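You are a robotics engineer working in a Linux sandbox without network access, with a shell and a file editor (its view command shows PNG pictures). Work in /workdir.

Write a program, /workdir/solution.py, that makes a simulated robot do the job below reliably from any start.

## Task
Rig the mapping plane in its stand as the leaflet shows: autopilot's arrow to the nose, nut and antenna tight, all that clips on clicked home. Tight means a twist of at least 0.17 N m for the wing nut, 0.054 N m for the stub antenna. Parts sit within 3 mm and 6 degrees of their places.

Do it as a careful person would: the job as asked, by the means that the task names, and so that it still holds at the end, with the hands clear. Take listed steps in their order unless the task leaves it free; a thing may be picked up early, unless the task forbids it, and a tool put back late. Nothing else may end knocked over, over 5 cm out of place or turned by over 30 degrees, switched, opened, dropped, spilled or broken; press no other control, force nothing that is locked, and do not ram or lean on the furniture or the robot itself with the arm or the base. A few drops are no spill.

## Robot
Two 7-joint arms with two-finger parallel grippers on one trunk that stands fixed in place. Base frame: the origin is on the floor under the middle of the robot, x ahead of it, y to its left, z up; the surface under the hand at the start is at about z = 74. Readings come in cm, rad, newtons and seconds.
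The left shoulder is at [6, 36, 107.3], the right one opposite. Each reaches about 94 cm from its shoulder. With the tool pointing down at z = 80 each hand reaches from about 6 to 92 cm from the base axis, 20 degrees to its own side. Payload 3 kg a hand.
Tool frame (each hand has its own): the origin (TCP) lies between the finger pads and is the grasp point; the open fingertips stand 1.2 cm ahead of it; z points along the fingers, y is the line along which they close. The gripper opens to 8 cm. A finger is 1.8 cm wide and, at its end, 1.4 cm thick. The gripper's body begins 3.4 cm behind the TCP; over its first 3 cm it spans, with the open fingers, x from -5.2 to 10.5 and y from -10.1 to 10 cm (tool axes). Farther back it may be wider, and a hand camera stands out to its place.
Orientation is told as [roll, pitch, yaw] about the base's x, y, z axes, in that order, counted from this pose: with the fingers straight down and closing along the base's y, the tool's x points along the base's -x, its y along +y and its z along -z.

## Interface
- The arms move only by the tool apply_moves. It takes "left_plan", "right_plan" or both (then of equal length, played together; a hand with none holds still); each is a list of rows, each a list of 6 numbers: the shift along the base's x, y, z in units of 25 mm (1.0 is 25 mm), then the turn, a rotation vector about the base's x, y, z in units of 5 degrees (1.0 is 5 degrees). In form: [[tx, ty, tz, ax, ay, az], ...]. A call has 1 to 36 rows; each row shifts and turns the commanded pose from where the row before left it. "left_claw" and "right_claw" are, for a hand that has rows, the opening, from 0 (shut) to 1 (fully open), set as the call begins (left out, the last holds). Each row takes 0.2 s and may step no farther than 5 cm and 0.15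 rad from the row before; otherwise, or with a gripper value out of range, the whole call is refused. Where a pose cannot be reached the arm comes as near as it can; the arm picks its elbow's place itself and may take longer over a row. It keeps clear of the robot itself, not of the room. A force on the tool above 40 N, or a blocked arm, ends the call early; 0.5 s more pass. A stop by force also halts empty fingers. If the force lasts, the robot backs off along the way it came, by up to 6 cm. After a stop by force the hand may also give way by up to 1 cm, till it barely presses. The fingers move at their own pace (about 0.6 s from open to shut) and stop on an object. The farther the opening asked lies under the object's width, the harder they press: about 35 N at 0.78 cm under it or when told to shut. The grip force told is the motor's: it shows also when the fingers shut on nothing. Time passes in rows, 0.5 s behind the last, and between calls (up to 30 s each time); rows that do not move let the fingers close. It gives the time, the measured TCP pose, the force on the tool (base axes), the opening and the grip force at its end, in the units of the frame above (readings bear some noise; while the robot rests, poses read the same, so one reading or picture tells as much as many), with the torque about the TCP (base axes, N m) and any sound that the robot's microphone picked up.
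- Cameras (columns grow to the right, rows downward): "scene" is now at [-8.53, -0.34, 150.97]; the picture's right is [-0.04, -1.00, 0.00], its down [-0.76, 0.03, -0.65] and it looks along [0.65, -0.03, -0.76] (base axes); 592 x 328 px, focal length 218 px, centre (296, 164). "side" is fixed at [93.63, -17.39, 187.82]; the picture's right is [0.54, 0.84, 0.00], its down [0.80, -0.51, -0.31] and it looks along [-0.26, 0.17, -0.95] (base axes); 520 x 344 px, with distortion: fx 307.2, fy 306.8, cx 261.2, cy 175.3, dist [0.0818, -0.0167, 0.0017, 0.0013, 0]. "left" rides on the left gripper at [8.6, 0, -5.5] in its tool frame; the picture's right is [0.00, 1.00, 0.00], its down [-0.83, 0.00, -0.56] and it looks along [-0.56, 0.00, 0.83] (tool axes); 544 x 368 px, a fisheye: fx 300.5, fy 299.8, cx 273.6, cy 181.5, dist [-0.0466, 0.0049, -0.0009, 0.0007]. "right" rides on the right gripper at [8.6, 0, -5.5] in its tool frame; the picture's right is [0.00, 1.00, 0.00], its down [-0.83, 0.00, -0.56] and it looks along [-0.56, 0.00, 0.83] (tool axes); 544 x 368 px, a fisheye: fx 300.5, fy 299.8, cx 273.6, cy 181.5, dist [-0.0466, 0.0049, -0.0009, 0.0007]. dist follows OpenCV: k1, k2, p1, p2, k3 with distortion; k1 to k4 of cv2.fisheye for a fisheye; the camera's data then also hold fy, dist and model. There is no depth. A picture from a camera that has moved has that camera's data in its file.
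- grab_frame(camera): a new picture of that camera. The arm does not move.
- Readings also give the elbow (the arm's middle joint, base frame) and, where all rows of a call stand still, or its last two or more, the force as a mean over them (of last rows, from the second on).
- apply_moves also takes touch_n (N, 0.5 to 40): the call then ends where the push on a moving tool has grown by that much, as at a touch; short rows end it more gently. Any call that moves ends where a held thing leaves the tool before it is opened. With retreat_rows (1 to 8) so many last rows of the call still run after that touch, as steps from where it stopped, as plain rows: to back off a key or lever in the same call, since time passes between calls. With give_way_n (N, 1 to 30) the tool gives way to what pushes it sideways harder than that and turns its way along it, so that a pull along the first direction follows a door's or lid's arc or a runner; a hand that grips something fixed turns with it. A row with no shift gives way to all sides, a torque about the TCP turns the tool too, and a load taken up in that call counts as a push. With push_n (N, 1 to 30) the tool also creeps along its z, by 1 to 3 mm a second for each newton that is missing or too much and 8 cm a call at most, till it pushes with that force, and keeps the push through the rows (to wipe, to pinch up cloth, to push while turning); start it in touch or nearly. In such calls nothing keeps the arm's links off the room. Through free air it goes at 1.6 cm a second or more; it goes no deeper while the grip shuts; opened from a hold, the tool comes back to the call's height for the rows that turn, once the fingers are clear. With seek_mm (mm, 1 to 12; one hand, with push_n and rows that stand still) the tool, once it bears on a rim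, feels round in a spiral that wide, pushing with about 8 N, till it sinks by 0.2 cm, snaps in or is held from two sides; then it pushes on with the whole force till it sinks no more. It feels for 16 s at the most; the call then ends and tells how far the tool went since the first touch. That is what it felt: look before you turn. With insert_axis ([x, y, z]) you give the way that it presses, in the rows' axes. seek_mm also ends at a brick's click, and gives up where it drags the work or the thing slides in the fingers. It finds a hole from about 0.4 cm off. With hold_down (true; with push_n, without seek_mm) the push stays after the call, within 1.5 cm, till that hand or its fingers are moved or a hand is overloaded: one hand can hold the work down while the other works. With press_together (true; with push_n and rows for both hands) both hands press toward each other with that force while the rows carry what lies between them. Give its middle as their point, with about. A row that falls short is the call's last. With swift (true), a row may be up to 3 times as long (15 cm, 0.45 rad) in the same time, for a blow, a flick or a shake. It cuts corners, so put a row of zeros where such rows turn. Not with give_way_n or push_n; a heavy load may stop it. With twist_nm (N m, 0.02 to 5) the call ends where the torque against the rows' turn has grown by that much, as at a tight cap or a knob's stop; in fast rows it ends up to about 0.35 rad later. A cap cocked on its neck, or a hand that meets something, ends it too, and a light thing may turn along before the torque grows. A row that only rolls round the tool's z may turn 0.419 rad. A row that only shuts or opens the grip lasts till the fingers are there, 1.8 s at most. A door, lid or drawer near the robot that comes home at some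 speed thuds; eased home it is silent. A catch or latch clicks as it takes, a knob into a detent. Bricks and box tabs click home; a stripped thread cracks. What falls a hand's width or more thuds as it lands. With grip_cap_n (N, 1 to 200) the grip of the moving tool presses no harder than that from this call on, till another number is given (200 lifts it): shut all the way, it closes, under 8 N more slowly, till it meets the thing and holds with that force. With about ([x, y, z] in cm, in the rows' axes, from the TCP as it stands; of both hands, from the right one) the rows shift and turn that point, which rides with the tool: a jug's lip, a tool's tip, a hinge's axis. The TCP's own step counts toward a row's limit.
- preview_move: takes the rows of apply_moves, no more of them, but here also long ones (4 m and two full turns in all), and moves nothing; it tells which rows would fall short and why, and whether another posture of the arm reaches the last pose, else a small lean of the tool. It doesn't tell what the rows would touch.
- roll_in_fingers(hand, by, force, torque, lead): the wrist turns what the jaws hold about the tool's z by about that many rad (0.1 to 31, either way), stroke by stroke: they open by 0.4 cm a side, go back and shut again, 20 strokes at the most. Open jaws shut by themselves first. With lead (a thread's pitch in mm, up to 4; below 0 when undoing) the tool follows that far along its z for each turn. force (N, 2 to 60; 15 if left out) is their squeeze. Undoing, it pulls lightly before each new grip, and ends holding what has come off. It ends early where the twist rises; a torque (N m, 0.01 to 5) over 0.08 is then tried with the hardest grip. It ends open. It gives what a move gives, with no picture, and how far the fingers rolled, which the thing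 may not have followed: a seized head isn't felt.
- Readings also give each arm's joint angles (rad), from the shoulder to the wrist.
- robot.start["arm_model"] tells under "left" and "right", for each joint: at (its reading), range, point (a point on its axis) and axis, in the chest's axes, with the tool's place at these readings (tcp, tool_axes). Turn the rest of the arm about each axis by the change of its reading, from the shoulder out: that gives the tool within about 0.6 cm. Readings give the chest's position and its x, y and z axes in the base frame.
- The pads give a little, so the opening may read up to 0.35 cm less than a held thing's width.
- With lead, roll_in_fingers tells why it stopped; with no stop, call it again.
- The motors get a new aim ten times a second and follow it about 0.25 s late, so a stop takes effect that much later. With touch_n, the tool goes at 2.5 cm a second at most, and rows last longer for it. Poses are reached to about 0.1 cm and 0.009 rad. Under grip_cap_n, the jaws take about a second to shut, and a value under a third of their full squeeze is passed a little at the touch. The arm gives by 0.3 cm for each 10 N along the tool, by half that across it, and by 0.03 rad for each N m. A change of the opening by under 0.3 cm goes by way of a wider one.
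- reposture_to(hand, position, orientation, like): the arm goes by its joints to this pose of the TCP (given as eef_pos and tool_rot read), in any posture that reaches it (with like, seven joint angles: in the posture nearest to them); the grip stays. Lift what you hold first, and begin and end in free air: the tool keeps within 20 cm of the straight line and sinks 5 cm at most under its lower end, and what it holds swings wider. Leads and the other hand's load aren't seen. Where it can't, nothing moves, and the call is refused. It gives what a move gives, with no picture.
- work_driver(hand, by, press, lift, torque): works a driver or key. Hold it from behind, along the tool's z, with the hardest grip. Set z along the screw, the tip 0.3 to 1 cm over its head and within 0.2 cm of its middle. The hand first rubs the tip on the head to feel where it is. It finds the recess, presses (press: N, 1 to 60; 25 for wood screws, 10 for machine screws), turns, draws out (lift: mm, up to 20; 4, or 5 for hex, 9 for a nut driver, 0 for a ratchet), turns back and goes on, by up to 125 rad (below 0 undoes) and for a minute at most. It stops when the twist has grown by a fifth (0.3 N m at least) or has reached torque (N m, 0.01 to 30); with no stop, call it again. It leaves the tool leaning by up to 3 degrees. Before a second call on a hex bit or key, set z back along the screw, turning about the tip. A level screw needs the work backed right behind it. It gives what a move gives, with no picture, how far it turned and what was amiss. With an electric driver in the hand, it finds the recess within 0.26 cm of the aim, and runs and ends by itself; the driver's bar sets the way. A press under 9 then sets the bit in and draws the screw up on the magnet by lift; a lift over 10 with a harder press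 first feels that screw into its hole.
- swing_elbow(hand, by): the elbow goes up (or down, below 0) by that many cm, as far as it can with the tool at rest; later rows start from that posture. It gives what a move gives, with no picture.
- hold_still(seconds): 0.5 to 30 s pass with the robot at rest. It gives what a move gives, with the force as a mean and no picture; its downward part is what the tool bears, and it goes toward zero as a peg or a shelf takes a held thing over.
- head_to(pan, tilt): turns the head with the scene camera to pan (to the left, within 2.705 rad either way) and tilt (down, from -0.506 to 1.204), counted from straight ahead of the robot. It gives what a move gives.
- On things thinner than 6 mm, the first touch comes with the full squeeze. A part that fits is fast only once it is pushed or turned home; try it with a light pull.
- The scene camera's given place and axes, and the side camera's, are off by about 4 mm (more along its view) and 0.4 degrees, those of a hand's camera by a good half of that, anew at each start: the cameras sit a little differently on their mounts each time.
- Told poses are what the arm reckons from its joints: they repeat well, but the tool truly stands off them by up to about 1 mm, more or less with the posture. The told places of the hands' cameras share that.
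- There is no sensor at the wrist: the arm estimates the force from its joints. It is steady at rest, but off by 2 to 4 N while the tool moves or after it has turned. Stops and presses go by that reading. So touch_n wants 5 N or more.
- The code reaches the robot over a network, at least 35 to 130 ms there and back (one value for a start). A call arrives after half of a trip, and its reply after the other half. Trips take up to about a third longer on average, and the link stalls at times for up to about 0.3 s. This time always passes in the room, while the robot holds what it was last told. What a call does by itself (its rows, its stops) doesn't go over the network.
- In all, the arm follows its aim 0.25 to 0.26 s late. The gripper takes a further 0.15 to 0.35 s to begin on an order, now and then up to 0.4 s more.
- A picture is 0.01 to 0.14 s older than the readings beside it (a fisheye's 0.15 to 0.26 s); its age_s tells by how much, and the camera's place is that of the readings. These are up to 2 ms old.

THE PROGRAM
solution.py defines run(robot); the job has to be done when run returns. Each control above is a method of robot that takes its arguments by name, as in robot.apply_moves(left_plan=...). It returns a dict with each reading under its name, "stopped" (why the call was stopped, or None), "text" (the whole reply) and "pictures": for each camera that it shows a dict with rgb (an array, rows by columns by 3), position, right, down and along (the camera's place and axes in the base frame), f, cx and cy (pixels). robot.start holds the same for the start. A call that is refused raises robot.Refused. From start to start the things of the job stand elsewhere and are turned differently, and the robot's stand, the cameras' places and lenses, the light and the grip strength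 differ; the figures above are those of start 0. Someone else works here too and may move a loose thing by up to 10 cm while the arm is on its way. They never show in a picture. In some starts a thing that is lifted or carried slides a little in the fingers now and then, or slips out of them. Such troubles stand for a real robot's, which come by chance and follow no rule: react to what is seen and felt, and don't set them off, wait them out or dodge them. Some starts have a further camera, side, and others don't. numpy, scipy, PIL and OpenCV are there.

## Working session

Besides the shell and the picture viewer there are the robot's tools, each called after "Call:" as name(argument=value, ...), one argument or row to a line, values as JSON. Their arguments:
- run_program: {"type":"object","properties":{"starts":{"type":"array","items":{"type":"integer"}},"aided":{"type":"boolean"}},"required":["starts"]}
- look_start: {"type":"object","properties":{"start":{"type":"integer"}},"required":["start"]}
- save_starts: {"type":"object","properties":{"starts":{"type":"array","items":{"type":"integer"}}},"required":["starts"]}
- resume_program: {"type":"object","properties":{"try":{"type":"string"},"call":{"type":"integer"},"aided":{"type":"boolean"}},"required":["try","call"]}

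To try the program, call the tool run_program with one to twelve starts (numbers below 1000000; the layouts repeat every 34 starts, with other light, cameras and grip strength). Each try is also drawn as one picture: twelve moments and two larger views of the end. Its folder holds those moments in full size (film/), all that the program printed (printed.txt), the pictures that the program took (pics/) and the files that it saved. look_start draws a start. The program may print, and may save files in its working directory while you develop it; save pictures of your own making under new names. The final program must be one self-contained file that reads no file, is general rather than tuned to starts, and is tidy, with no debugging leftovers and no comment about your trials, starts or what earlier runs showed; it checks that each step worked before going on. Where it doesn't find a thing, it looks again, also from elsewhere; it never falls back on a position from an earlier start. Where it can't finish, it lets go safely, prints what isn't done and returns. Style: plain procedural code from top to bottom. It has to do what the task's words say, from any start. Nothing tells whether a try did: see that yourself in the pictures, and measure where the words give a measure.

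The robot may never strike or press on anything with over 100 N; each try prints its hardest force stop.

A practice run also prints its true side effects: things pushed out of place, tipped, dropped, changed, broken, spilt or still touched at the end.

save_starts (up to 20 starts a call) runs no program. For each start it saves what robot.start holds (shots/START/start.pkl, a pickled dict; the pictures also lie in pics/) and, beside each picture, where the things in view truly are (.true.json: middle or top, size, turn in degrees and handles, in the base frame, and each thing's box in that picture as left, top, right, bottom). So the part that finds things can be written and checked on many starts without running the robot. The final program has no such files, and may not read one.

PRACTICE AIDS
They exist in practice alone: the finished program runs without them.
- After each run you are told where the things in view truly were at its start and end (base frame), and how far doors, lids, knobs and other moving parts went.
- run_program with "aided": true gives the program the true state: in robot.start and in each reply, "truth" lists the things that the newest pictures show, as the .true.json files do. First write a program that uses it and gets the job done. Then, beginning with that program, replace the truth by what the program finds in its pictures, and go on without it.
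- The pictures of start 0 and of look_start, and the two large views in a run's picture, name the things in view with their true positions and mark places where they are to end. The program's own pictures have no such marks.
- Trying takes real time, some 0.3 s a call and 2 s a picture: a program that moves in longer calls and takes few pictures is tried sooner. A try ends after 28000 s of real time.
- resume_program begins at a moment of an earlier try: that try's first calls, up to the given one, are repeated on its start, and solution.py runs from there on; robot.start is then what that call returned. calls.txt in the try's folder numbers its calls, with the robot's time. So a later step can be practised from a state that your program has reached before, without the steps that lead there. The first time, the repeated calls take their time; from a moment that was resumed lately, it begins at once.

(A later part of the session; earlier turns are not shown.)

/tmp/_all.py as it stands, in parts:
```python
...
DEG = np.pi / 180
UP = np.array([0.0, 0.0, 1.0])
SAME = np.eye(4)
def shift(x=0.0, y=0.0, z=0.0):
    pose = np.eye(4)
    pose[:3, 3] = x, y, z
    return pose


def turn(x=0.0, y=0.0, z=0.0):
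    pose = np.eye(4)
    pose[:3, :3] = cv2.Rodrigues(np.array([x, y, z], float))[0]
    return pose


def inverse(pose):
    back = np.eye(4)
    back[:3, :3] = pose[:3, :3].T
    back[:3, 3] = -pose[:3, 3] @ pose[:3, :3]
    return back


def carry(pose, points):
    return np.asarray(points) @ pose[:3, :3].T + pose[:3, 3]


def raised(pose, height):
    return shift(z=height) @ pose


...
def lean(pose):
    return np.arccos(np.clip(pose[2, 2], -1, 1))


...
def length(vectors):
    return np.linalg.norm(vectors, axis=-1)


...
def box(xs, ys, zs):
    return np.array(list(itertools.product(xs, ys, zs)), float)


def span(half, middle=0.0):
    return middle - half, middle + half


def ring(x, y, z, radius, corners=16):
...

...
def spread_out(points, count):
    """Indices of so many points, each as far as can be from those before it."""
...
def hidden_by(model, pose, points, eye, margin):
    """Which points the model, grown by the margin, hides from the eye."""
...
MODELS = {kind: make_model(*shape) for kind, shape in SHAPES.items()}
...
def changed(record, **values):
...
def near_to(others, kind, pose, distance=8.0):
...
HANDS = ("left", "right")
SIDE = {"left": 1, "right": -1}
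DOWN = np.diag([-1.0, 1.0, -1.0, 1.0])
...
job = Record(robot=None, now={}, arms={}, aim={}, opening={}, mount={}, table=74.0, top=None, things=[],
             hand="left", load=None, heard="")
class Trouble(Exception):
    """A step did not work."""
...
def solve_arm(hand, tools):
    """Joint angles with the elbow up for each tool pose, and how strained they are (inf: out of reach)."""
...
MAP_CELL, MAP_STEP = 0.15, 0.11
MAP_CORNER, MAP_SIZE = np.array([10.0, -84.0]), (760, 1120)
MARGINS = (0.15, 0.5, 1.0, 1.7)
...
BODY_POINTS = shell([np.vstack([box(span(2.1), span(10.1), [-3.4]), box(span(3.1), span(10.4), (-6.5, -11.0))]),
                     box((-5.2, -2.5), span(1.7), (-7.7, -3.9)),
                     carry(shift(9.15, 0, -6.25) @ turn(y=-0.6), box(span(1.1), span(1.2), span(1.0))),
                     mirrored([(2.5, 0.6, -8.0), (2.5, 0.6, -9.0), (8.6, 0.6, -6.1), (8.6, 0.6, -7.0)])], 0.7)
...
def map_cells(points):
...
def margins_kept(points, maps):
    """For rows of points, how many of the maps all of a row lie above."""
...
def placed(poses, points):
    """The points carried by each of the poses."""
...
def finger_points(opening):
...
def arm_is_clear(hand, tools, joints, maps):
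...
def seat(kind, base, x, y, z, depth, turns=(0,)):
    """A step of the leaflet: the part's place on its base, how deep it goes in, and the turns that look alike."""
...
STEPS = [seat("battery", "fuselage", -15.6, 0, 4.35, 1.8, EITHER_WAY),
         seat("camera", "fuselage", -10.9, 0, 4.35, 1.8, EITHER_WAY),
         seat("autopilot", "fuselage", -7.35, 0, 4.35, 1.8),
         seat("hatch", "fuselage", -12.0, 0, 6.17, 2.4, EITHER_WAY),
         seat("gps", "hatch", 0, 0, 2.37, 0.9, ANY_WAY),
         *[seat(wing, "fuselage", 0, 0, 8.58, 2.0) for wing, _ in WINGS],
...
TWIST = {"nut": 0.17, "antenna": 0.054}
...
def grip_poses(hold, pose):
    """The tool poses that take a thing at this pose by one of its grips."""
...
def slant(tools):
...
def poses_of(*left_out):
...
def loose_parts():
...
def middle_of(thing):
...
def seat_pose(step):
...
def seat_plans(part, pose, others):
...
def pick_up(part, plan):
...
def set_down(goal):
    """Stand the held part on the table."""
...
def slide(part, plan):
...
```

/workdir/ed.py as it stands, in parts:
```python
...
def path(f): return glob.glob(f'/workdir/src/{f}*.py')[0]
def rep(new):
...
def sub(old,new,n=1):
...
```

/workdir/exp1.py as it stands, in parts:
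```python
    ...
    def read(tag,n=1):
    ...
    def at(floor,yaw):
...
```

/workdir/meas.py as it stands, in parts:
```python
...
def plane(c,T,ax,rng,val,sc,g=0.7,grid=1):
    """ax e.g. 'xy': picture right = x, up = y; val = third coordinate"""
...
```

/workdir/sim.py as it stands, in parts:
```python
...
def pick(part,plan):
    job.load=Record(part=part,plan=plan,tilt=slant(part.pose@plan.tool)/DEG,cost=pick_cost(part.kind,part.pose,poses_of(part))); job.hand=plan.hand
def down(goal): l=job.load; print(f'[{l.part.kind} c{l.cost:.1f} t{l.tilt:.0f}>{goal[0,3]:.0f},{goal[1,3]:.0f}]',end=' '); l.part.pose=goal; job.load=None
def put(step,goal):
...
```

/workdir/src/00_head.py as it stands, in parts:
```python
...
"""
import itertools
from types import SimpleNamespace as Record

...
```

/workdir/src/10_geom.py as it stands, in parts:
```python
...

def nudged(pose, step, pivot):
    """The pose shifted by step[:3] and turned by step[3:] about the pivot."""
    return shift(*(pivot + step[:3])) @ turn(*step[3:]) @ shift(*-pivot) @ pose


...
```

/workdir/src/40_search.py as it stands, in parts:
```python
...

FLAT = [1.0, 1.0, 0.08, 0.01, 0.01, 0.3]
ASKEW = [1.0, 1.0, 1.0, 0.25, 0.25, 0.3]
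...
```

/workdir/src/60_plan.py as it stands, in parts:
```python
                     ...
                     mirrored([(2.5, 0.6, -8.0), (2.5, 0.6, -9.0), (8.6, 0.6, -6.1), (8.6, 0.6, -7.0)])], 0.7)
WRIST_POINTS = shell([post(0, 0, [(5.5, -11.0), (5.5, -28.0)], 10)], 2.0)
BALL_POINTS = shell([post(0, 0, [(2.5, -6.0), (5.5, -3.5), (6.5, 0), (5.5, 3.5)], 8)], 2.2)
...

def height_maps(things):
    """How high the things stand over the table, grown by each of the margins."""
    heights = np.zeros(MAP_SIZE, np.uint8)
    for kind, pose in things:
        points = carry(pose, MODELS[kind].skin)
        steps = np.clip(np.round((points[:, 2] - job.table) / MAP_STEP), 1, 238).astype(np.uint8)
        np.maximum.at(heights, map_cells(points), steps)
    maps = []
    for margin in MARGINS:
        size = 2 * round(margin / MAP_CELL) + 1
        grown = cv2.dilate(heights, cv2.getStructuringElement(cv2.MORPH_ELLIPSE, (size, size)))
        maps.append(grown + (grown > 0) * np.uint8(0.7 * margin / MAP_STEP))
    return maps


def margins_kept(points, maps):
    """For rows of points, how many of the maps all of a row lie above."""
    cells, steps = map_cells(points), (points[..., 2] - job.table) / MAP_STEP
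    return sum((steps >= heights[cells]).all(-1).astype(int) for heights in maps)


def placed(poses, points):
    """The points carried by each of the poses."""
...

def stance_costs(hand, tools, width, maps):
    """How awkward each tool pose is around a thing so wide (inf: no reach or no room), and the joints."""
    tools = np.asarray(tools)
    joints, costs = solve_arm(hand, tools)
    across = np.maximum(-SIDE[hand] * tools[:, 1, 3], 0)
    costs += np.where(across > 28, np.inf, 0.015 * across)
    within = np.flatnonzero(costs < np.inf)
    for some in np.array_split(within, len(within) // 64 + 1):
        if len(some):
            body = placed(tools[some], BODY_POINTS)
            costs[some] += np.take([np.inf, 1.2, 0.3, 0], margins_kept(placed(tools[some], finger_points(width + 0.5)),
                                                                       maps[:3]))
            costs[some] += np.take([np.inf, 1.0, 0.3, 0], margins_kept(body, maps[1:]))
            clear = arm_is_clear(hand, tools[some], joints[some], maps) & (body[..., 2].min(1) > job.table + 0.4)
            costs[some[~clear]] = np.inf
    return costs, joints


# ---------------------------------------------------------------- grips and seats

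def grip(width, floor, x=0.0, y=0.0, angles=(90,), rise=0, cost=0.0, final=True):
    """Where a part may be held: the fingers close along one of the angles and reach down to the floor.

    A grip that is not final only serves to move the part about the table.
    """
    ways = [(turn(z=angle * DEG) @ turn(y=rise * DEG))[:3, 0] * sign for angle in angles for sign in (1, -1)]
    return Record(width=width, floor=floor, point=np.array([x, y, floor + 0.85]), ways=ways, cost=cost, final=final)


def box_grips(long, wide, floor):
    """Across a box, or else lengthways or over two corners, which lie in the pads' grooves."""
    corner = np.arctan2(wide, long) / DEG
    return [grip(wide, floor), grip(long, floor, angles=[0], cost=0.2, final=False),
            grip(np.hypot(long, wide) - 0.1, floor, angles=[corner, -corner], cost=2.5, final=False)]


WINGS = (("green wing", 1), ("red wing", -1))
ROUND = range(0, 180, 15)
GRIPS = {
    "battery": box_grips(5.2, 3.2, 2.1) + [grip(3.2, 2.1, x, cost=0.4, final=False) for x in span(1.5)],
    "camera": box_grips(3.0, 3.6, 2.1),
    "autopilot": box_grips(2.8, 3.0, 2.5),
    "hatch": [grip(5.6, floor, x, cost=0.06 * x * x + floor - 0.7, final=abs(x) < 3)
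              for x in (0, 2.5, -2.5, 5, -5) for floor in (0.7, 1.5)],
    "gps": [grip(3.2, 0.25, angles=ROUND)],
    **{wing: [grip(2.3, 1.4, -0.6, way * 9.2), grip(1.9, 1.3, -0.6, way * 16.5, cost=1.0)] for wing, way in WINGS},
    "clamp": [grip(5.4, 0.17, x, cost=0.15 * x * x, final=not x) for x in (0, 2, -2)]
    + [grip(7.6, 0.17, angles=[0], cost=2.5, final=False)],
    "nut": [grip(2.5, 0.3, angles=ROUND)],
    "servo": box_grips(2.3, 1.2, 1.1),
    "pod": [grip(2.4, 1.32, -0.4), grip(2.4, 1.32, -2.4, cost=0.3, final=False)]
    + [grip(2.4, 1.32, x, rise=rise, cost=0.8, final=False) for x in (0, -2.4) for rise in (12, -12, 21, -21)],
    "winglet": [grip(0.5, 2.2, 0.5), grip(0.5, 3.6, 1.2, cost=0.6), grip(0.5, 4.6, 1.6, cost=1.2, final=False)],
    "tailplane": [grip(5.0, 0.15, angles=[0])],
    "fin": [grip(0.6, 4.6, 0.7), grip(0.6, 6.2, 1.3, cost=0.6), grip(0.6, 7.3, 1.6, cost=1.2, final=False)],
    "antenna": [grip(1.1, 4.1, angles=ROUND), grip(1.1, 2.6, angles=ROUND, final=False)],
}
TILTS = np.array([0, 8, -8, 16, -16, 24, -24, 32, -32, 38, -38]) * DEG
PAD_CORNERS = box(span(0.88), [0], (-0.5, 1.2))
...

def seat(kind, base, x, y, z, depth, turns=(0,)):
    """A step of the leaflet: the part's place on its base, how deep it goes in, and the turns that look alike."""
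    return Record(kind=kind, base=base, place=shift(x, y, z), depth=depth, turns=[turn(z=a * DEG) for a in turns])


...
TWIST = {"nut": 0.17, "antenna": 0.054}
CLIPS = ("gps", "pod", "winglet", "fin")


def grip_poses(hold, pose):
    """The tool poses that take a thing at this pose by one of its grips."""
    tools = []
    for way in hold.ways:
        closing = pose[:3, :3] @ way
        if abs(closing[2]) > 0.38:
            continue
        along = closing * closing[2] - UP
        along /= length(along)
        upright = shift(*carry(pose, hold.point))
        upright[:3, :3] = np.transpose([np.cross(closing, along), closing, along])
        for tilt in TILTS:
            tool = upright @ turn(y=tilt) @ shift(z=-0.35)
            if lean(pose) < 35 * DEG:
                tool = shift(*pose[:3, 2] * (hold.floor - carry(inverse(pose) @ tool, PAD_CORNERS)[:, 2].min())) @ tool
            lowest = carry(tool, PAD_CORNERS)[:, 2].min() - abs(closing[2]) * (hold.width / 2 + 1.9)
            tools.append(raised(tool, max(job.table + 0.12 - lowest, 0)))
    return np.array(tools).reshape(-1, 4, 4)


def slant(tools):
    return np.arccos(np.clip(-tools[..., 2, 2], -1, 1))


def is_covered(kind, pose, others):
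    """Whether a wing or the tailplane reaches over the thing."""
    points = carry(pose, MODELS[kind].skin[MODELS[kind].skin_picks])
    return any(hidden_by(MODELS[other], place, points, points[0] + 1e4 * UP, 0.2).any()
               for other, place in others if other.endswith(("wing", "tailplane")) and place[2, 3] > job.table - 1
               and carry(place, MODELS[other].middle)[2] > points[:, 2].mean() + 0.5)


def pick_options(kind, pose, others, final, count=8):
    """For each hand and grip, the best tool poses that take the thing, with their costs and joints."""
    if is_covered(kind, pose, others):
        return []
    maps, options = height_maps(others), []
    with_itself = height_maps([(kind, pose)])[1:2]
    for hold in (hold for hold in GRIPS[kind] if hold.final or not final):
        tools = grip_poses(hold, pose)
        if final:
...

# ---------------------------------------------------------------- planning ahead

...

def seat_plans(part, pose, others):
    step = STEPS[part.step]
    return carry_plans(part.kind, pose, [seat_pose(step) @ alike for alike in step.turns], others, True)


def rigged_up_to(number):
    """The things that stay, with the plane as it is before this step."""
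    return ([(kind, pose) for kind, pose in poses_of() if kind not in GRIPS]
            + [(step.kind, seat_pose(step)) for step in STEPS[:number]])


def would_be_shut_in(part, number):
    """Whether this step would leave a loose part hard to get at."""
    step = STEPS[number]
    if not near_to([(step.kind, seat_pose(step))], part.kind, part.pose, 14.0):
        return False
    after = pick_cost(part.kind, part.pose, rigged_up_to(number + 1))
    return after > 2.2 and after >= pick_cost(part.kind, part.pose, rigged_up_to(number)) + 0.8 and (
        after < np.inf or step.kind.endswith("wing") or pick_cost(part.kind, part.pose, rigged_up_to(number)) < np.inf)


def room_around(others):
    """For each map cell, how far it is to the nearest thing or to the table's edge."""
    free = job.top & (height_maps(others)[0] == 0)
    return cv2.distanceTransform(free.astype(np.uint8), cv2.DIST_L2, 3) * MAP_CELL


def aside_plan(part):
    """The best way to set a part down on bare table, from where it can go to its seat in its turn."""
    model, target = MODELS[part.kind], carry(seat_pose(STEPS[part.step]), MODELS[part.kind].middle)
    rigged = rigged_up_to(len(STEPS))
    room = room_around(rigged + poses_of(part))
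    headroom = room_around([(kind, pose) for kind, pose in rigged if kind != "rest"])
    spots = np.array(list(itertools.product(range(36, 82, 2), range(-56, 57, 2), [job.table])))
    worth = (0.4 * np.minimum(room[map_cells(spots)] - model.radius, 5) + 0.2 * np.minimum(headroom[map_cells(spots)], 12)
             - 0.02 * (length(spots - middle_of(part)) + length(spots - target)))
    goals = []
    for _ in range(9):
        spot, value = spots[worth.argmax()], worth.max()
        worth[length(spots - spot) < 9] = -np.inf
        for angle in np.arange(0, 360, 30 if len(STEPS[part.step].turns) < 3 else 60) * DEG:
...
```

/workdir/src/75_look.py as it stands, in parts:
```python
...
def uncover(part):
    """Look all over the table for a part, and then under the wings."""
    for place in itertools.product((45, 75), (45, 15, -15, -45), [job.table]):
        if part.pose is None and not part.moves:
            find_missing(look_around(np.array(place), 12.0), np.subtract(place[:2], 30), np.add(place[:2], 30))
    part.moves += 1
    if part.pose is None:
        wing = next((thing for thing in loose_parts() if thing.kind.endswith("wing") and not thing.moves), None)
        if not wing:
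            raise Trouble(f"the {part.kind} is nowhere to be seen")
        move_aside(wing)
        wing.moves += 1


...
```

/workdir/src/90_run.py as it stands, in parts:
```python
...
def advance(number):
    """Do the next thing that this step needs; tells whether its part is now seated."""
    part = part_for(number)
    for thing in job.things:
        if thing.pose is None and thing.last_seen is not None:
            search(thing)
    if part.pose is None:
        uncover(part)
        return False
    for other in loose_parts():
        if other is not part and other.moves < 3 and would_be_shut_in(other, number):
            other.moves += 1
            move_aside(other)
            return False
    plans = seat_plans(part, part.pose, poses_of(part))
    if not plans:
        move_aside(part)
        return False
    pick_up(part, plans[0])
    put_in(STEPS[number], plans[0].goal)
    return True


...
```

View /workdir/v/a.png

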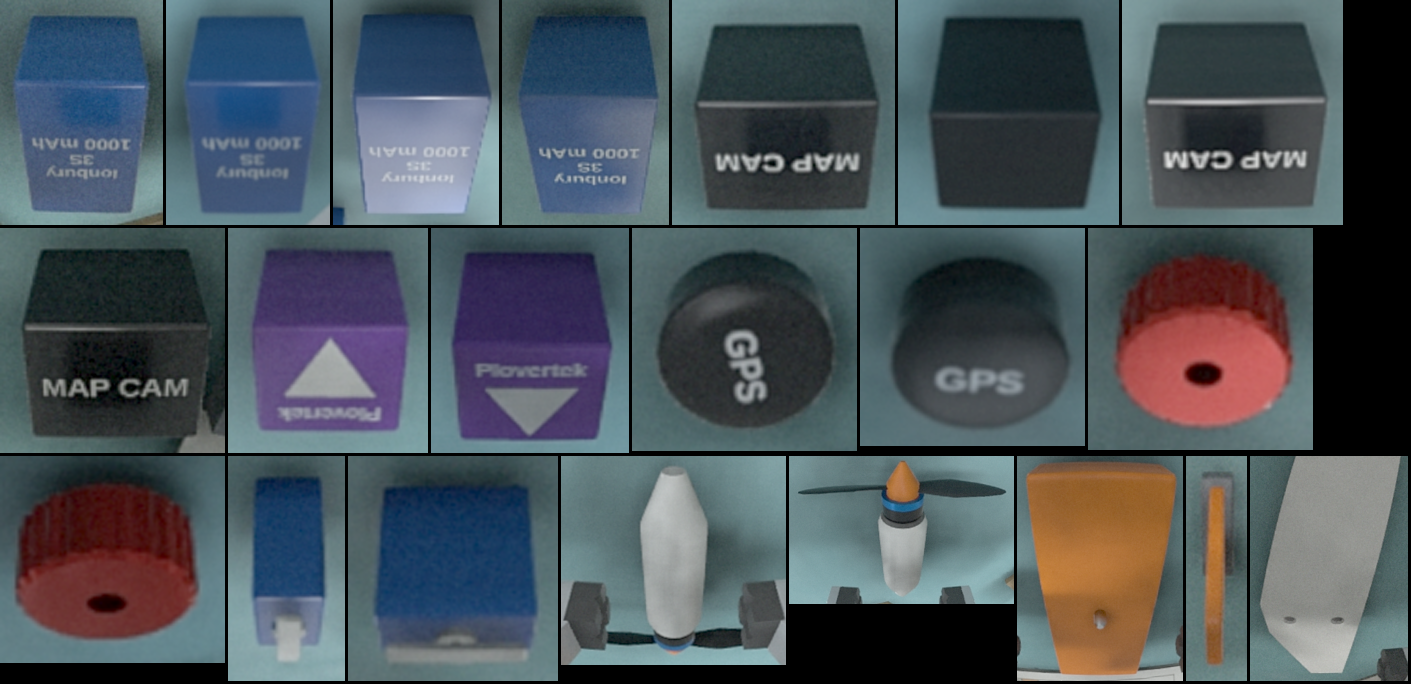

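```bash
cd /workdir; python - <<'E'
from ed import *
# ---------- rests
sub('''FLAT = [1.0, 1.0, 0.08, 0.01, 0.01, 0.3]''','''def resting(kind, pose, down):
    """The pose tipped about the thing's middle till that direction of the thing points down, and stood on z = 0."""
    model = MODELS[kind]
    pose = nudged(pose, np.r_[0, 0, 0, turn_onto(pose[:3, :3] @ down, -UP)], carry(pose, model.middle))
    return raised(pose, -carry(pose, model.corners)[:, 2].min())


# The directions of a part that may point down after a fall.
SIDES, TOP = [(0, 1, 0), (1, 0, 0), (0, -1, 0), (-1, 0, 0)], [(0, 0, 1)]
FALLEN = {**dict.fromkeys(("battery", "camera", "autopilot", "hatch", "servo", "gps", "nut"), SIDES + TOP),
          **dict.fromkeys(("winglet", "fin"), [(0, 1, 0.08), (0, -1, 0.08)]),
          **dict.fromkeys(("pod", "green wing", "red wing"), TOP), "antenna": [(0, 1, 0.1), (0, -1, 0.1)]}
LATHED = ("gps", "nut", "antenna")


def at_rest(kind, pose):
    """How the part settles on z = 0 from this pose."""
    return resting(kind, pose, min([-UP, *FALLEN.get(kind, ())], key=lambda down: pose[2, :3] @ down))


FLAT = [1.0, 1.0, 0.08, 0.01, 0.01, 0.3]''')
sub('''def nudged(''','''def turn_onto(way, goal):
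    """The least turn that takes one direction to another."""
    axis = np.cross(way, goal) + [1e-12, 0, 0]
    return axis / length(axis) * np.arctan2(length(axis), np.dot(way, goal))


def nudged(''')
sub('import itertools\n','import functools\nimport itertools\n')
rep('''
def height_maps(things):
    """How high the things stand over the table, grown by each of the margins."""
    return drawn_maps(tuple((kind, tuple(pose.ravel())) for kind, pose in things))


@functools.lru_cache(8)
def drawn_maps(things):
    heights = np.zeros(MAP_SIZE, np.uint8)
    for kind, pose in things:
        points = carry(np.reshape(pose, (4, 4)), MODELS[kind].skin)
        steps = np.clip(np.round((points[:, 2] - job.table) / MAP_STEP), 1, 238).astype(np.uint8)
        np.maximum.at(heights, map_cells(points), steps)
    left, top, columns, rows = cv2.boundingRect(heights)
    used = np.s_[max(top - 12, 0):top + rows + 12, max(left - 12, 0):left + columns + 12]
    maps = np.zeros((len(MARGINS), *MAP_SIZE), np.uint8)
    for k, margin in enumerate(MARGINS):
        size = 2 * round(margin / MAP_CELL) + 1
        grown = cv2.dilate(heights[used], cv2.getStructuringElement(cv2.MORPH_ELLIPSE, (size, size)))
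        maps[k][used] = grown + (grown > 0) * np.uint8(0.7 * margin / MAP_STEP)
    return maps
''')
sub('''WRIST_POINTS =''','''KEY_POINTS = BODY_POINTS[BODY_POINTS[:, 2] > -7.8][spread_out(BODY_POINTS[BODY_POINTS[:, 2] > -7.8], 90)]
WRIST_POINTS =''')
rep('''
def stance_costs(hand, tools, width, maps):
    """How awkward each tool pose is around a thing so wide (inf: no reach or no room), and the joints."""
    tools, fingers = np.asarray(tools), finger_points(width + 0.5)
    joints, across = np.zeros((len(tools), 7)), np.maximum(-SIDE[hand] * tools[:, 1, 3], 0)
    costs = np.where((across > 28) | (slant(tools) > 70 * DEG), np.inf, 0.015 * across)
    for points, lowest, grown, prices in ((KEY_POINTS, 0.3, maps[1:2], [0]), (fingers, 0.03, maps[:3], [1.2, 0.3, 0]),
                                          (BODY_POINTS, 0.3, maps[1:], [1.0, 0.3, 0])):
        for some in still_open(costs):
            there = placed(tools[some], points)
            costs[some] += np.take([np.inf, *prices],
                                   margins_kept(there, grown) * (there[..., 2].min(1) > job.table + lowest))
    for some in still_open(costs):
        joints[some], strain = solve_arm(hand, tools[some])
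        costs[some] += np.where(arm_is_clear(hand, tools[some], joints[some], maps), strain, np.inf)
    return costs, joints
''')
sub('''def stance_costs(''','''def slant(tools):
    return np.arccos(np.clip(-tools[..., 2, 2], -1, 1))


def still_open(costs):
    """The indices of the finite costs, in batches."""
    indices = np.flatnonzero(costs < np.inf)
    return [indices[first:first + 200] for first in range(0, len(indices), 200)]


def stance_costs(''')
t=open(path('60')).read()
a=t.index('# ---------------------------------------------------------------- grips and seats')
b=t.index('def seat(kind'); c=t.index('def grip_poses'); d=t.index('# ---------------------------------------------------------------- planning ahead'); e=t.index('def seat_plans')
t=t[:a]+'''# ---------------------------------------------------------------- grips and seats

SEATING, MOVING, RIGHTING, ASKEW = "seating", "moving", "righting", "askew"


def grip(width, floor, x=0.0, y=0.0, angles=(90,), rise=0, cost=0.0, uses=(SEATING, MOVING, RIGHTING)):
    """Where a part may be held: the fingers close along one of the angles and reach down to the floor."""
    ways = [(turn(z=angle * DEG) @ turn(y=rise * DEG))[:3, 0] * sign for angle in angles for sign in (1, -1)]
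    return Record(width=width, floor=floor, point=np.array([x, y, floor + 0.85]), ways=ways, cost=cost, uses=uses)


def askew_grips(long, wide, top, xs=(0,), most=90, rises=(0, 10, -10, 20, -20)):
    """For tight corners: the jaws catch the top of a block at any angle, and turn it as they close."""
    grips = []
    for x, angle, rise, bite in itertools.product(xs, range(90 - most, 91 + most, 10), rises, (1.1, 0.6)):
        along, across = np.abs([np.cos(angle * DEG), np.sin(angle * DEG)]) + 1e-6
        width = min(long * along + wide * across, (wide + 2.4 * along) / across, (long + 2.4 * across) / along)
        slope = np.sin(abs(rise) * DEG)
        off = abs(angle - 90) if most < 90 else min(angle % 90, -angle % 90)
        if width < 7.4 and (not x or abs(angle - 90) < 60):
            grips.append(grip(width + 1.7 * slope, max(top - bite - slope * width / 2, 0.15), x, 0, [angle], rise,
                              0.04 * off + 0.08 * abs(rise) + 2 * (1.1 - bite), [ASKEW]))
    return grips


def box_grips(long, wide, top, floor, xs=(0,)):
    return ([grip(wide, floor, uses=(SEATING, MOVING)), grip(long, floor, angles=[0], cost=0.2, uses=[MOVING]),
             grip(wide, 0.6 * top - 0.85, uses=[RIGHTING]), grip(long, 0.6 * top - 0.85, angles=[0], uses=[RIGHTING])]
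            + askew_grips(long, wide, top, xs))


WINGS = (("green wing", 1), ("red wing", -1))
ROUND = range(0, 180, 15)
GRIPS = {
    "battery": box_grips(5.2, 3.2, 3.3, 2.1, (0, 1.5, -1.5)),
    "camera": box_grips(3.0, 3.6, 3.3, 2.1),
    "autopilot": box_grips(2.8, 3.0, 3.2, 2.5),
    "hatch": [grip(5.6, floor, x, cost=0.06 * x * x + floor - 0.7, uses=(MOVING, RIGHTING, SEATING)[:3 - (abs(x) > 3)])
              for x in (0, 2.5, -2.5, 5, -5) for floor in (0.7, 1.5)] + [grip(2.3, 0.3, x, rise=90, uses=[RIGHTING])
                                                                         for x in span(2.5)],
    "gps": [grip(3.2, 0.25, angles=ROUND)],
    **{wing: [grip(2.3, 1.4, -0.6, way * 9.2), grip(1.9, 1.3, -0.6, way * 16.5, cost=1.0)] for wing, way in WINGS},
    "clamp": [grip(5.4, 0.17), grip(7.6, 0.17, angles=[0], cost=2.5, uses=[MOVING])]
    + [grip(5.4, 0.17, x, cost=0.6, uses=[MOVING]) for x in span(2)],
    "nut": [grip(2.5, 0.3, angles=ROUND), grip(2.5, 0.85, angles=ROUND, cost=1.0, uses=[MOVING])],
    "servo": box_grips(2.3, 1.2, 2.3, 1.1),
    "pod": [grip(2.4, 1.32, -0.4)] + askew_grips(9.0, 2.4, 2.4, (0.3, -2.4), 40)
    + [grip(2.4, 1.32, x, rise=rise, cost=0.3 + 0.03 * abs(rise), uses=[MOVING])
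       for x in (0.3, -2.4) for rise in (0, 12, -12, 21, -21)],
    "winglet": [grip(0.5, 2.2, 0.5), grip(0.5, 3.6, 1.2, cost=0.6), grip(0.5, 4.5, 1.6, cost=1.2, uses=[MOVING]),
                grip(4.2, 0.38, 0.1, angles=[0], uses=[RIGHTING])] + askew_grips(3.0, 0.5, 5.0, [1.5], 50),
    "tailplane": [grip(5.0, 0.15, angles=[0])],
    "fin": [grip(0.6, 4.6, 0.7), grip(0.6, 6.2, 1.3, cost=0.6), grip(0.6, 7.2, 1.6, cost=1.2, uses=[MOVING]),
            grip(4.8, 0.5, angles=[0], uses=[RIGHTING])] + askew_grips(3.2, 0.6, 7.5, [1.4], 50),
    "antenna": [grip(1.1, 4.1, angles=ROUND, uses=(SEATING, MOVING)),
                grip(1.2, 2.2, angles=ROUND, uses=(MOVING, RIGHTING))],
}
TILTS = np.array([turn(y=angle * DEG) for angle in (0, 8, -8, 16, -16, 24, -24, 30, -30, 36, -36, 41, -41, 46, -46,
                                                    54, -54)])
PAD_CORNERS = box(span(0.88), [0], (-0.5, 1.2))

# Where a fingertip may bear on a part to slide it over the table.
SLIDE_POINTS = {"hatch": box((2, -2, 5, -5), (0, 1.8, -1.8), [2.3]), "clamp": box((0, 2.8, -2.8), (0, 1.8, -1.8), [0.8]),
                "tailplane": np.vstack([box((0, 1.5, -1.5), [0], [0.8]), box([0.8], (3, -3, 6, -6), [0.8])]),
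                "gps": [(0, 0, 1.4)], "nut": [(0, 0, 1.5)]}


'''+t[b:c]+'''def grip_poses(hold, pose):
    """The tool poses that take a thing at this pose by one of its grips."""
    tools = np.zeros((0, 4, 4))
    for closing in hold.ways @ pose[:3, :3].T:
        if abs(closing[2]) < 0.38:
            along = (closing * closing[2] - UP) / np.sqrt(1 - closing[2] ** 2)
            upright = shift(*carry(pose, hold.point))
            upright[:3, :3] = np.transpose([np.cross(closing, along), closing, along])
            tools = np.vstack([tools, upright @ TILTS @ shift(z=-0.35)])
    if lean(pose) < 35 * DEG:
        tools[:, :3, 3] += np.outer(hold.floor - placed(inverse(pose) @ tools, PAD_CORNERS)[..., 2].min(1), pose[:3, 2])
    lowest = placed(tools, PAD_CORNERS)[..., 2].min(1) - np.abs(tools[:, 2, 1]) * (hold.width / 2 + 1.7)
    tools[:, 2, 3] += np.maximum(job.table + 0.1 - lowest, 0)
    return tools[(lowest > job.table - 0.15) | (ASKEW not in hold.uses)]


def is_covered(kind, pose, others):
    """Whether a wing or the tailplane reaches over the thing."""
    points = carry(pose, MODELS[kind].skin[MODELS[kind].skin_picks])
    return any(hidden_by(MODELS[other], place, points, points[0] + 1e4 * UP, 0.2).any()
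               for other, place in others if other.endswith(("wing", "tailplane"))
               and carry(place, MODELS[other].middle)[2] > points[:, 2].mean() + 0.5)


def pick_options(kind, pose, others, use, count):
    """For each hand and grip, the best tool poses that take the thing, with their costs and joints."""
    if is_covered(kind, pose, others):
        return []
    maps, options = height_maps(others), []
    with_itself = height_maps([(kind, pose)])[1:2]
    for hold in (hold for hold in GRIPS[kind] if use in hold.uses):
        tools = grip_poses(hold, pose)
        if use == SEATING:
            tools = tools[-tools[:, :3, 2] @ pose[:3, 2] > np.cos((2 if kind in TWIST else 31) * DEG)]
        for hand in HANDS:
            costs, joints = stance_costs(hand, tools, hold.width, maps)
            costs += hold.cost + 1.5 * slant(tools) + 0.15 * (hand != job.hand)
            best = np.argsort(costs)[:np.isfinite(costs).sum()]
            best = best[margins_kept(placed(tools[best], BODY_POINTS), with_itself) > 0][:count]
            if len(best):
                options.append(Record(hand=hand, hold=hold, tools=tools[best], costs=costs[best], joints=joints[best]))
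    return sorted(options, key=lambda option: option.costs[0])


def moving_use(pose):
    return MOVING if lean(pose) < 35 * DEG else RIGHTING


def pick_cost(kind, pose, others):
    return min((option.costs[0] for option in pick_options(kind, pose, others, moving_use(pose), 1)), default=np.inf)


def carry_plans(pose, options, goals, others, strict=0.5):
    """Ways to take a thing from its pose to one of the goals, the best first.

    goals are pairs of a pose and its cost; strict weighs the tool's slant there.
    """
    maps, plans = height_maps(others), []
    for option in options if goals else ():
        ends = (np.array([goal for goal, _ in goals]) @ inverse(pose) @ option.tools[:, None]).reshape(-1, 4, 4)
        costs, joints = stance_costs(option.hand, ends, option.hold.width, maps)
        swing = np.abs(joints - np.repeat(option.joints, len(goals), 0)).max(1)
        costs += (option.costs[:, None] + [cost for _, cost in goals]).ravel() + strict * slant(ends) ** 2 + 0.1 * swing
        plans += [Record(hand=option.hand, hold=option.hold, tool=inverse(pose) @ option.tools[k // len(goals)],
                         goal=goals[k % len(goals)][0], cost=costs[k]) for k in np.flatnonzero(costs < np.inf)]
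    return sorted(plans, key=lambda plan: plan.cost)


'''+t[d:e]+'''def seat_plans(part, pose, others):
    """Ways to take the part straight to its seat. Far out, the tailplane is led onto its pins at a slant."""
    step = STEPS[part.step]
    goals = [(seat_pose(step) @ alike, 0) for alike in step.turns]
    if step.kind == "tailplane":
        goals += [(raised(goals[0][0], 0.05 * angle) @ turn(y=-angle * DEG), 0.5 * angle) for angle in (4, 7, 10)]
    return carry_plans(pose, pick_options(part.kind, pose, others, SEATING, 16), goals, others, 6.0)


def rigged_up_to(number):
    """The things that stay, with the plane as it is before this step."""
    return ([(kind, pose) for kind, pose in poses_of() if kind not in GRIPS]
            + [(step.kind, seat_pose(step)) for step in STEPS[:number]])


def would_be_shut_in(part, number):
    """Whether this step would leave a loose part hard to get at."""
    step = STEPS[number]
    if number < 3 or not near_to([(step.kind, seat_pose(step))], part.kind, part.pose, 14.0):
        return False
    after = pick_cost(part.kind, part.pose, rigged_up_to(number + 1))
    return after > 2.2 and after >= pick_cost(part.kind, part.pose, rigged_up_to(number)) + 0.8


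def room_around(others):
    """For each map cell, how far it is to the nearest thing or to the table's edge."""
    free = job.top & (height_maps(others)[0] == 0)
    return cv2.distanceTransform(free.astype(np.uint8), cv2.DIST_L2, 3) * MAP_CELL


def free_places(part, stance, count):
    """Poses with their costs for the part, standing that way up, on bare table and clear of the finished plane."""
    model, target = MODELS[part.kind], carry(seat_pose(STEPS[part.step]), MODELS[part.kind].middle)
    rigged = rigged_up_to(len(STEPS))
    room = room_around(rigged + poses_of(part))
    headroom = room_around([(kind, pose) for kind, pose in rigged if kind != "rest"])
    spots = np.array(list(itertools.product(range(36, 82, 2), range(-56, 57, 2), [job.table])))
    worth = (0.4 * np.minimum(room[map_cells(spots)] - model.radius, 5) + 0.2 * np.minimum(headroom[map_cells(spots)], 12)
             - 0.02 * (length(spots - middle_of(part)) + length(spots - target)))
    centred, places = shift(*-carry(stance, model.middle)[:2]) @ stance, []
    for _ in range(count):
        spot, value = spots[worth.argmax()], worth.max()
        worth[length(spots - spot) < 9] = -np.inf
        for angle in np.arange(0, 360, 30) * DEG:
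            goal = shift(*spot) @ turn(z=angle) @ centred
            spare = room[map_cells(carry(goal, model.skin[model.skin_picks]))].min()
            if spare > 1.0:
                places.append((goal, 0.3 * max(3 - spare, 0) - value))
    return places


def righting_plans(part, pose, others):
    """Ways to give a fallen part a quarter turn: taken with the hand tilted one way, set down tilted the other."""
    options = pick_options(part.kind, pose, others, RIGHTING, 40)
    options = [changed(option, tools=option.tools[level], costs=option.costs[level], joints=option.joints[level])
               for option in options for level in [np.abs(option.tools[:, 2, 1]) < 0.15] if level.any()]
    on_its_flank = part.kind == "hatch" and abs(pose[2, 1]) > 0.7
    if on_its_flank or lean(pose) > 130 * DEG:
        downs = [down for down in SIDES if down in FALLEN.get(part.kind, ()) and abs(pose[2, :3] @ down) < 0.7]
    else:
        downs = [-UP]
    goals = []
    for down in downs if options else ():
        for goal, cost in free_places(part, resting(part.kind, SAME, down), 3):
            for short in (0, 7 * DEG, 13 * DEG):
                leaning = resting(part.kind, goal, np.cos(short) * np.array(down) - np.sin(short) * pose[2, :3])
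                goals.append((raised(leaning, job.table), cost + 12 * short))
    return carry_plans(pose, options, goals, others)


def best_onward(part, plans):
    """Of ways to set a part down, the best one from whose end it can go on toward its seat in its turn."""
    later = rigged_up_to(part.step) + [(other.kind, other.pose) for other in loose_parts() if other.step > part.step]
    plans = list({id(plan.goal): plan for plan in plans[::-1]}.values())
    plans.sort(key=lambda plan: plan.cost)
    totals = []
    for plan in plans[:60]:
        pose = raised(at_rest(part.kind, plan.goal), job.table)
        upright = lean(pose) < 35 * DEG
        onward = seat_plans(part, pose, later) if upright else righting_plans(part, pose, poses_of(part))
        totals.append(plan.cost + (onward[0].cost if onward else np.inf))
        if np.isfinite(totals).sum() >= (8 if upright else 3):
            break
    return plans[np.argmin(totals)] if plans else None


def righting_plan(part, others):
    return best_onward(part, righting_plans(part, part.pose, others)) if lean(part.pose) > 35 * DEG else None


def aside_plan(part, others, use=None):
    """The best way to set a part down, the same way up, on bare table."""
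    options = pick_options(part.kind, part.pose, others, use or moving_use(part.pose), 4)[:4]
    goals = free_places(part, at_rest(part.kind, part.pose), 9) if options else []
    return best_onward(part, carry_plans(part.pose, options, goals, others))


def askew_plan(part, others):
    return aside_plan(part, others, ASKEW)


def slide_plan(part, others):
    """A way to slide a flat part, under a fingertip, to where it can be gripped."""
    if part.kind not in SLIDE_POINTS or lean(part.pose) > 10 * DEG:
        return None
    maps, room = height_maps(others), room_around([(kind, pose) for kind, pose in others if pose[2, 3] < job.table + 3])
    turns = np.vstack([turn(z=yaw * DEG) @ DOWN @ TILTS[:11] @ turn(x=rise * DEG)
                       for yaw in range(0, 360, 10) for rise in (0, 12, -12, 22, -22)])
    tips = placed(turns, box(span(0.61), span(1.43), [1.2]))
    bearing = tips[..., 2:] < tips[..., 2:].min(1, keepdims=True) + 0.01
    turns[:, :3, 3] = -(tips * bearing).sum(1) / bearing.sum(1)
    points = np.repeat(carry(part.pose, SLIDE_POINTS[part.kind]), len(turns), 0)
    tools = np.tile(turns, (len(SLIDE_POINTS[part.kind]), 1, 1))
    tools[:, :3, 3] += points
    first = np.array([stance_costs(hand, tools, 0, maps)[0] + 3 * slant(tools) for hand in HANDS])
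    outline, ways = carry(part.pose, MODELS[part.kind].skin[MODELS[part.kind].skin_picks]), []
    for way in np.vstack([ring(0, 0, 0, distance, 16) for distance in (3.0, 6.0, 9.0)]) if first.min() < np.inf else ():
        spare = [room[map_cells(outline + part_way * way)].min() for part_way in np.linspace(0, 1, 10)]
        if min(spare) >= min(spare[0], 0.5) and spare[-1] > 0.5:
            ways.append((pick_cost(part.kind, shift(*way) @ part.pose, others) + 0.1 * length(way), way))
    plans = []
    for cost, way in sorted((pair for pair in ways if pair[0] < np.inf), key=lambda pair: pair[0])[:12]:
        ahead, astray, _ = ((points - middle_of(part)) @ turn(z=np.arctan2(way[1], way[0]))[:3, :3]).T
        costs = cost + first + np.abs(astray) + 0.5 * np.maximum(-ahead, 0)
        for hand, row in zip(HANDS, costs):
            best = np.argsort(row)[:min(300, np.isfinite(row).sum())]
            totals = row[best] + np.mean([stance_costs(hand, shift(*part_way * way) @ tools[best], 0, maps)[0]
                                          for part_way in np.linspace(0.2, 1, 5)], 0)
            plans += [Record(hand=hand, tool=inverse(part.pose) @ tools[k], way=way, cost=total)
                      for k, total in zip(best, totals) if total < np.inf]
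    return min(plans, key=lambda plan: plan.cost, default=None)


def clearing_plan(part, waiting=()):
    """The next move toward having a part upright and easy to get at: the part to move, and how."""
    waiting = (*waiting, part)
    near = [other for other in loose_parts() if not any(other is one for one in waiting)
            and near_to([(other.kind, other.pose)], part.kind, part.pose, 11.0)]
    near.sort(key=lambda other: length(carry(other.pose, MODELS[other.kind].skin) - middle_of(part)).min())
    for planner in (righting_plan, aside_plan, slide_plan, askew_plan):
        plan = planner(part, poses_of(part))
        if plan:
            return part, plan
        if planner is not righting_plan and near and len(waiting) < 4 and planner(part, poses_of(part, *near)):
            hindrance = next(other for count, other in enumerate(near, 1)
                             if count == len(near) or planner(part, poses_of(part, *near[:count])))
            move = clearing_plan(hindrance, waiting)
            if move:
                return move
    return None
'''
open(path('60'),'w').write(t)
t=open(path('40')).read().replace('ASKEW','LOOSE'); open(path('40'),'w').write(t)
rep('''
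def move_aside(part):
    """Take one step toward having the part upright and easy to get at; tells whether there was one."""
    part, plan = clearing_plan(part) or (part, None)
    part.moves += 1
    if hasattr(plan, "way"):
        slide(part, plan)
    elif plan:
        pick_up(part, plan)
        set_down(plan.goal)
    return plan is not None
''')
sub('''        if other is not part and other.moves < 3 and would_be_shut_in(other, number):
            other.moves += 1
            move_aside(other)
            return False
''','''        if other is not part and other.moves < 5 and would_be_shut_in(other, number) and move_aside(other):
            return False
''')
sub('''        move_aside(part)
        return False
    pick_up''','''        if not move_aside(part):
            raise Trouble(f"there is no way to get at the {part.kind}")
        return False
    pick_up''')
sub('''        wing.moves += 1
''','')
sub('CLIPS = ("gps"','CLIPS = ("hatch", "gps"')
t=open('sim.py').read()
t=t.replace("cost=pick_cost(part.kind,part.pose,poses_of(part))","cost=0").replace("c{l.cost:.1f} t{l.tilt:.0f}>{goal[0,3]:.0f},{goal[1,3]:.0f}]'","t{l.tilt:.0f}'+(' ASKEW %.1f'%l.plan.hold.cost+str(l.plan.hold.ways[0].round(1))+' f%.1f'%l.plan.hold.floor)*(ASKEW in l.plan.hold.uses)+']'")
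open('sim.py','w').write(t)
E
(timeout 560 python sim.py 2 5 12 16 18 22 24 28 30 20 26 > /tmp/s0.txt 2>&1 &  timeout 560 python sim.py 3 11 15 17 23 27 29 31 33 > /tmp/s1.txt 2>&1; wait); cat /tmp/s0.txt /tmp/s1.txt | sort -n
```

```text
  cells = ((points[..., :2] - MAP_CORNER) / MAP_CELL + 0.5).astype(np.int32)
  cells = ((points[..., :2] - MAP_CORNER) / MAP_CELL + 0.5).astype(np.int32)
  return axis / length(axis) * np.arctan2(length(axis), np.dot(way, goal))
  return axis / length(axis) * np.arctan2(length(axis), np.dot(way, goal))
  steps = np.clip(np.round((points[:, 2] - job.table) / MAP_STEP), 1, 238).astype(np.uint8)
  steps = np.clip(np.round((points[:, 2] - job.table) / MAP_STEP), 1, 238).astype(np.uint8)
/tmp/_all.py:71: RuntimeWarning: invalid value encountered in divide
/tmp/_all.py:71: RuntimeWarning: invalid value encountered in divide
/tmp/_all.py:955: RuntimeWarning: invalid value encountered in cast
/tmp/_all.py:955: RuntimeWarning: invalid value encountered in cast
/tmp/_all.py:969: RuntimeWarning: invalid value encountered in cast
/tmp/_all.py:969: RuntimeWarning: invalid value encountered in cast
2: [camera t8] [servo t36 ASKEW 3.4[ 0.9  0.3 -0.3] f1.3] [antenna t0] [clamp t16] [winglet t8] [fin t8] 11s
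3: [servo t26 ASKEW 0.8[0.  1.  0.2] f1.1] [pod t36] [winglet t8] [nut t24] [fin t0] tailplane(5.0 t30) [antenna t36] 10s
5: [servo t16 ASKEW 0.8[0.9 0.3 0. ] f1.2] [clamp t0] [winglet t0 ASKEW 0.4[-0.2  1.   0. ] f3.9] [servo t24] [pod t24] [nut t16] [antenna t16] 11s
11: [SLIDE clamp 3 t12] [servo t16] [SLIDE tailplane 9 t0] [pod t30] [clamp t0] [antenna t0] [nut t16] 12s
12: [battery t0 ASKEW 0.0[0. 1. 0.] f2.2] [winglet t10 ASKEW 2.0[0.5 0.9 0.2] f3.7] [pod t24] [winglet t0] 10s
15: [battery t19 ASKEW 2.0[-0.5  0.9  0.2] f1.8] [autopilot t41] [winglet t0 ASKEW 0.8[0.3 0.9 0. ] f3.9] [servo t8 ASKEW 0.4[-0.2  1.   0. ] f1.2] [SLIDE tailplane 6 t8] [nut t24] !!FAIL pod there is no way to get at the pod [51. -2.] [pod t30] [antenna t8] tailplane(6.6 t8) 18s
16: [autopilot t0 ASKEW 1.4[-0.2  1.   0. ] f2.6] [clamp t16] [servo t36] [pod t0] [nut t16] [pod t22] [winglet t0] 9s
17: [autopilot t8] [servo t31 ASKEW 1.2[0.2 1.  0.2] f1.1] [SLIDE nut 6 t41] [servo t0] [winglet t0] [SLIDE tailplane 6 t32] [tailplane t16] [fin t0] [nut t24] [pod t21] [winglet t0] [tailplane t8] [tailplane t8] [tailplane t8] [tailplane t8] [tailplane t8] [tailplane t8] [tailplane t8] [tailplane t8] [tailplane t8] [tailplane t8] [tailplane t8] [tailplane t8] [tailplane t8] [tailplane t8] !!FAIL tailplane loop [ 56. -36.] !!FAIL fin there is no way to get at the fin [ 70. -46.] [antenna t0] !!FAIL antenna there is no way to get at the antenna [ 68. -42.] 66s
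18: battery(5.0 t30) [antenna t8] [clamp t8] [nut t8] [SLIDE tailplane 6 t20] [tailplane t24] [pod t16] [winglet t8] [servo t0] [fin t0] [servo t16] [pod t27] [winglet t0] [tailplane t16] [tailplane t8] [SLIDE tailplane 3 t8] [SLIDE tailplane 3 t8] [SLIDE tailplane 3 t8] [SLIDE tailplane 3 t8] [SLIDE tailplane 3 t8] [SLIDE tailplane 3 t8] [SLIDE tailplane 3 t8] [SLIDE tailplane 3 t8] [SLIDE tailplane 3 t8] [SLIDE tailplane 3 t8] [SLIDE tailplane 3 t8] [SLIDE tailplane 3 t8] !!FAIL tailplane loop [ 57. -16.] [fin t8] !!FAIL fin there is no way to get at the fin [54. 20.] [antenna t8] !!FAIL antenna there is no way to get at the antenna [ 54. -30.] 144s
20: [SLIDE tailplane 9 t16] [winglet t0] [servo t8] [clamp t16] [winglet t8] [winglet t8] [winglet t8] [winglet t8] [winglet t8] [winglet t8] [winglet t8] [winglet t8] [winglet t8] [winglet t8] [winglet t8] [winglet t8] [winglet t8] [winglet t8] !!FAIL nut loop [64. 13.] [servo t16] [pod t14] [winglet t0] [tailplane t8] [tailplane t8] [SLIDE tailplane 3 t8] [SLIDE tailplane 3 t8] [SLIDE tailplane 3 t8] [SLIDE tailplane 3 t8] [SLIDE tailplane 3 t8] [SLIDE tailplane 3 t8] [SLIDE tailplane 3 t8] [SLIDE tailplane 3 t8] [SLIDE tailplane 3 t8] [SLIDE tailplane 3 t8] [SLIDE tailplane 3 t8] [SLIDE tailplane 3 t8] !!FAIL tailplane loop [ 56. -23.] [antenna t24] 145s
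22: [clamp t8] [winglet t0 ASKEW 2.0[0.8 0.6 0. ] f3.9] [servo t24] [winglet t8] [antenna t16] pod(4.6 t24) [antenna t0] [antenna t0] [antenna t0] [antenna t0] [antenna t0] [antenna t0] [antenna t0] [antenna t0] [antenna t0] [antenna t0] [antenna t0] [antenna t0] [antenna t0] [antenna t0] !!FAIL tailplane loop [ 70. -35.] 28s
23: [battery t54] [green wing t8] [fin t36 ASKEW 1.2[0.5 0.9 0. ] f6.4] [winglet t0] [winglet t8] [antenna t24] [servo t0] [tailplane t30] [fin t8] 17s
24: [servo t36 ASKEW 0.8[-0.3  0.9  0. ] f1.2] [winglet t8 ASKEW 0.8[0.3 0.9 0. ] f3.9] [SLIDE tailplane 3 t0] [pod t30] [nut t24] tailplane(4.8 t24) [antenna t0] 20s
26: [battery t10 ASKEW 0.8[0.  1.  0.2] f1.9] [servo t41 ASKEW 1.2[-0.9  0.5  0. ] f1.2] [nut t8] [winglet t0] [antenna t30] 14s
27: [autopilot t24] [winglet t8] [SLIDE clamp 3 t22] [red wing t0] [SLIDE tailplane 9 t20] [pod t16] [clamp t24] [winglet t8] [servo t30] [tailplane t8] [tailplane t8] [SLIDE tailplane 3 t8] [SLIDE tailplane 3 t8] [SLIDE tailplane 3 t8] [SLIDE tailplane 3 t8] [SLIDE tailplane 3 t8] [SLIDE tailplane 3 t8] [SLIDE tailplane 3 t8] [SLIDE tailplane 3 t8] [SLIDE tailplane 3 t8] [SLIDE tailplane 3 t8] [SLIDE tailplane 3 t8] [SLIDE tailplane 3 t8] !!FAIL tailplane loop [ 54. -16.] [fin t8] [fin t8] !!FAIL fin there is no way to get at the fin [ 54. -26.] [antenna t30] [antenna t8] [antenna t8] [antenna t8] [antenna t8] [antenna t8] [antenna t8] [antenna t8] [antenna t8] [antenna t8] [antenna t8] [antenna t8] [antenna t8] [antenna t8] !!FAIL antenna loop [ 54. -20.] 255s
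28: [servo t8 ASKEW 1.4[1.  0.2 0. ] f1.7] [SLIDE tailplane 9 t8] [servo t36] [winglet t8] tailplane(5.7 t0) 7s
29: [battery t19 ASKEW 1.6[-0.9  0.3 -0.2] f1.7] [winglet t19 ASKEW 0.8[0.  1.  0.2] f3.9] [servo t16] [antenna t8] 10s
30: [winglet t10 ASKEW 0.8[0.  1.  0.2] f3.9] [clamp t24] [pod t8] [nut t30] !!FAIL servo there is no way to get at the servo [ 47. -10.] 9s
31: [camera t41] [hatch t8] [winglet t0 ASKEW 1.2[0.5 0.9 0. ] f3.9] [clamp t30] [antenna t24] 9s
33: [SLIDE tailplane 9 t0] [pod t16] [winglet t8] [winglet t0] [clamp t16] [servo t30] [antenna t16] 11s
```

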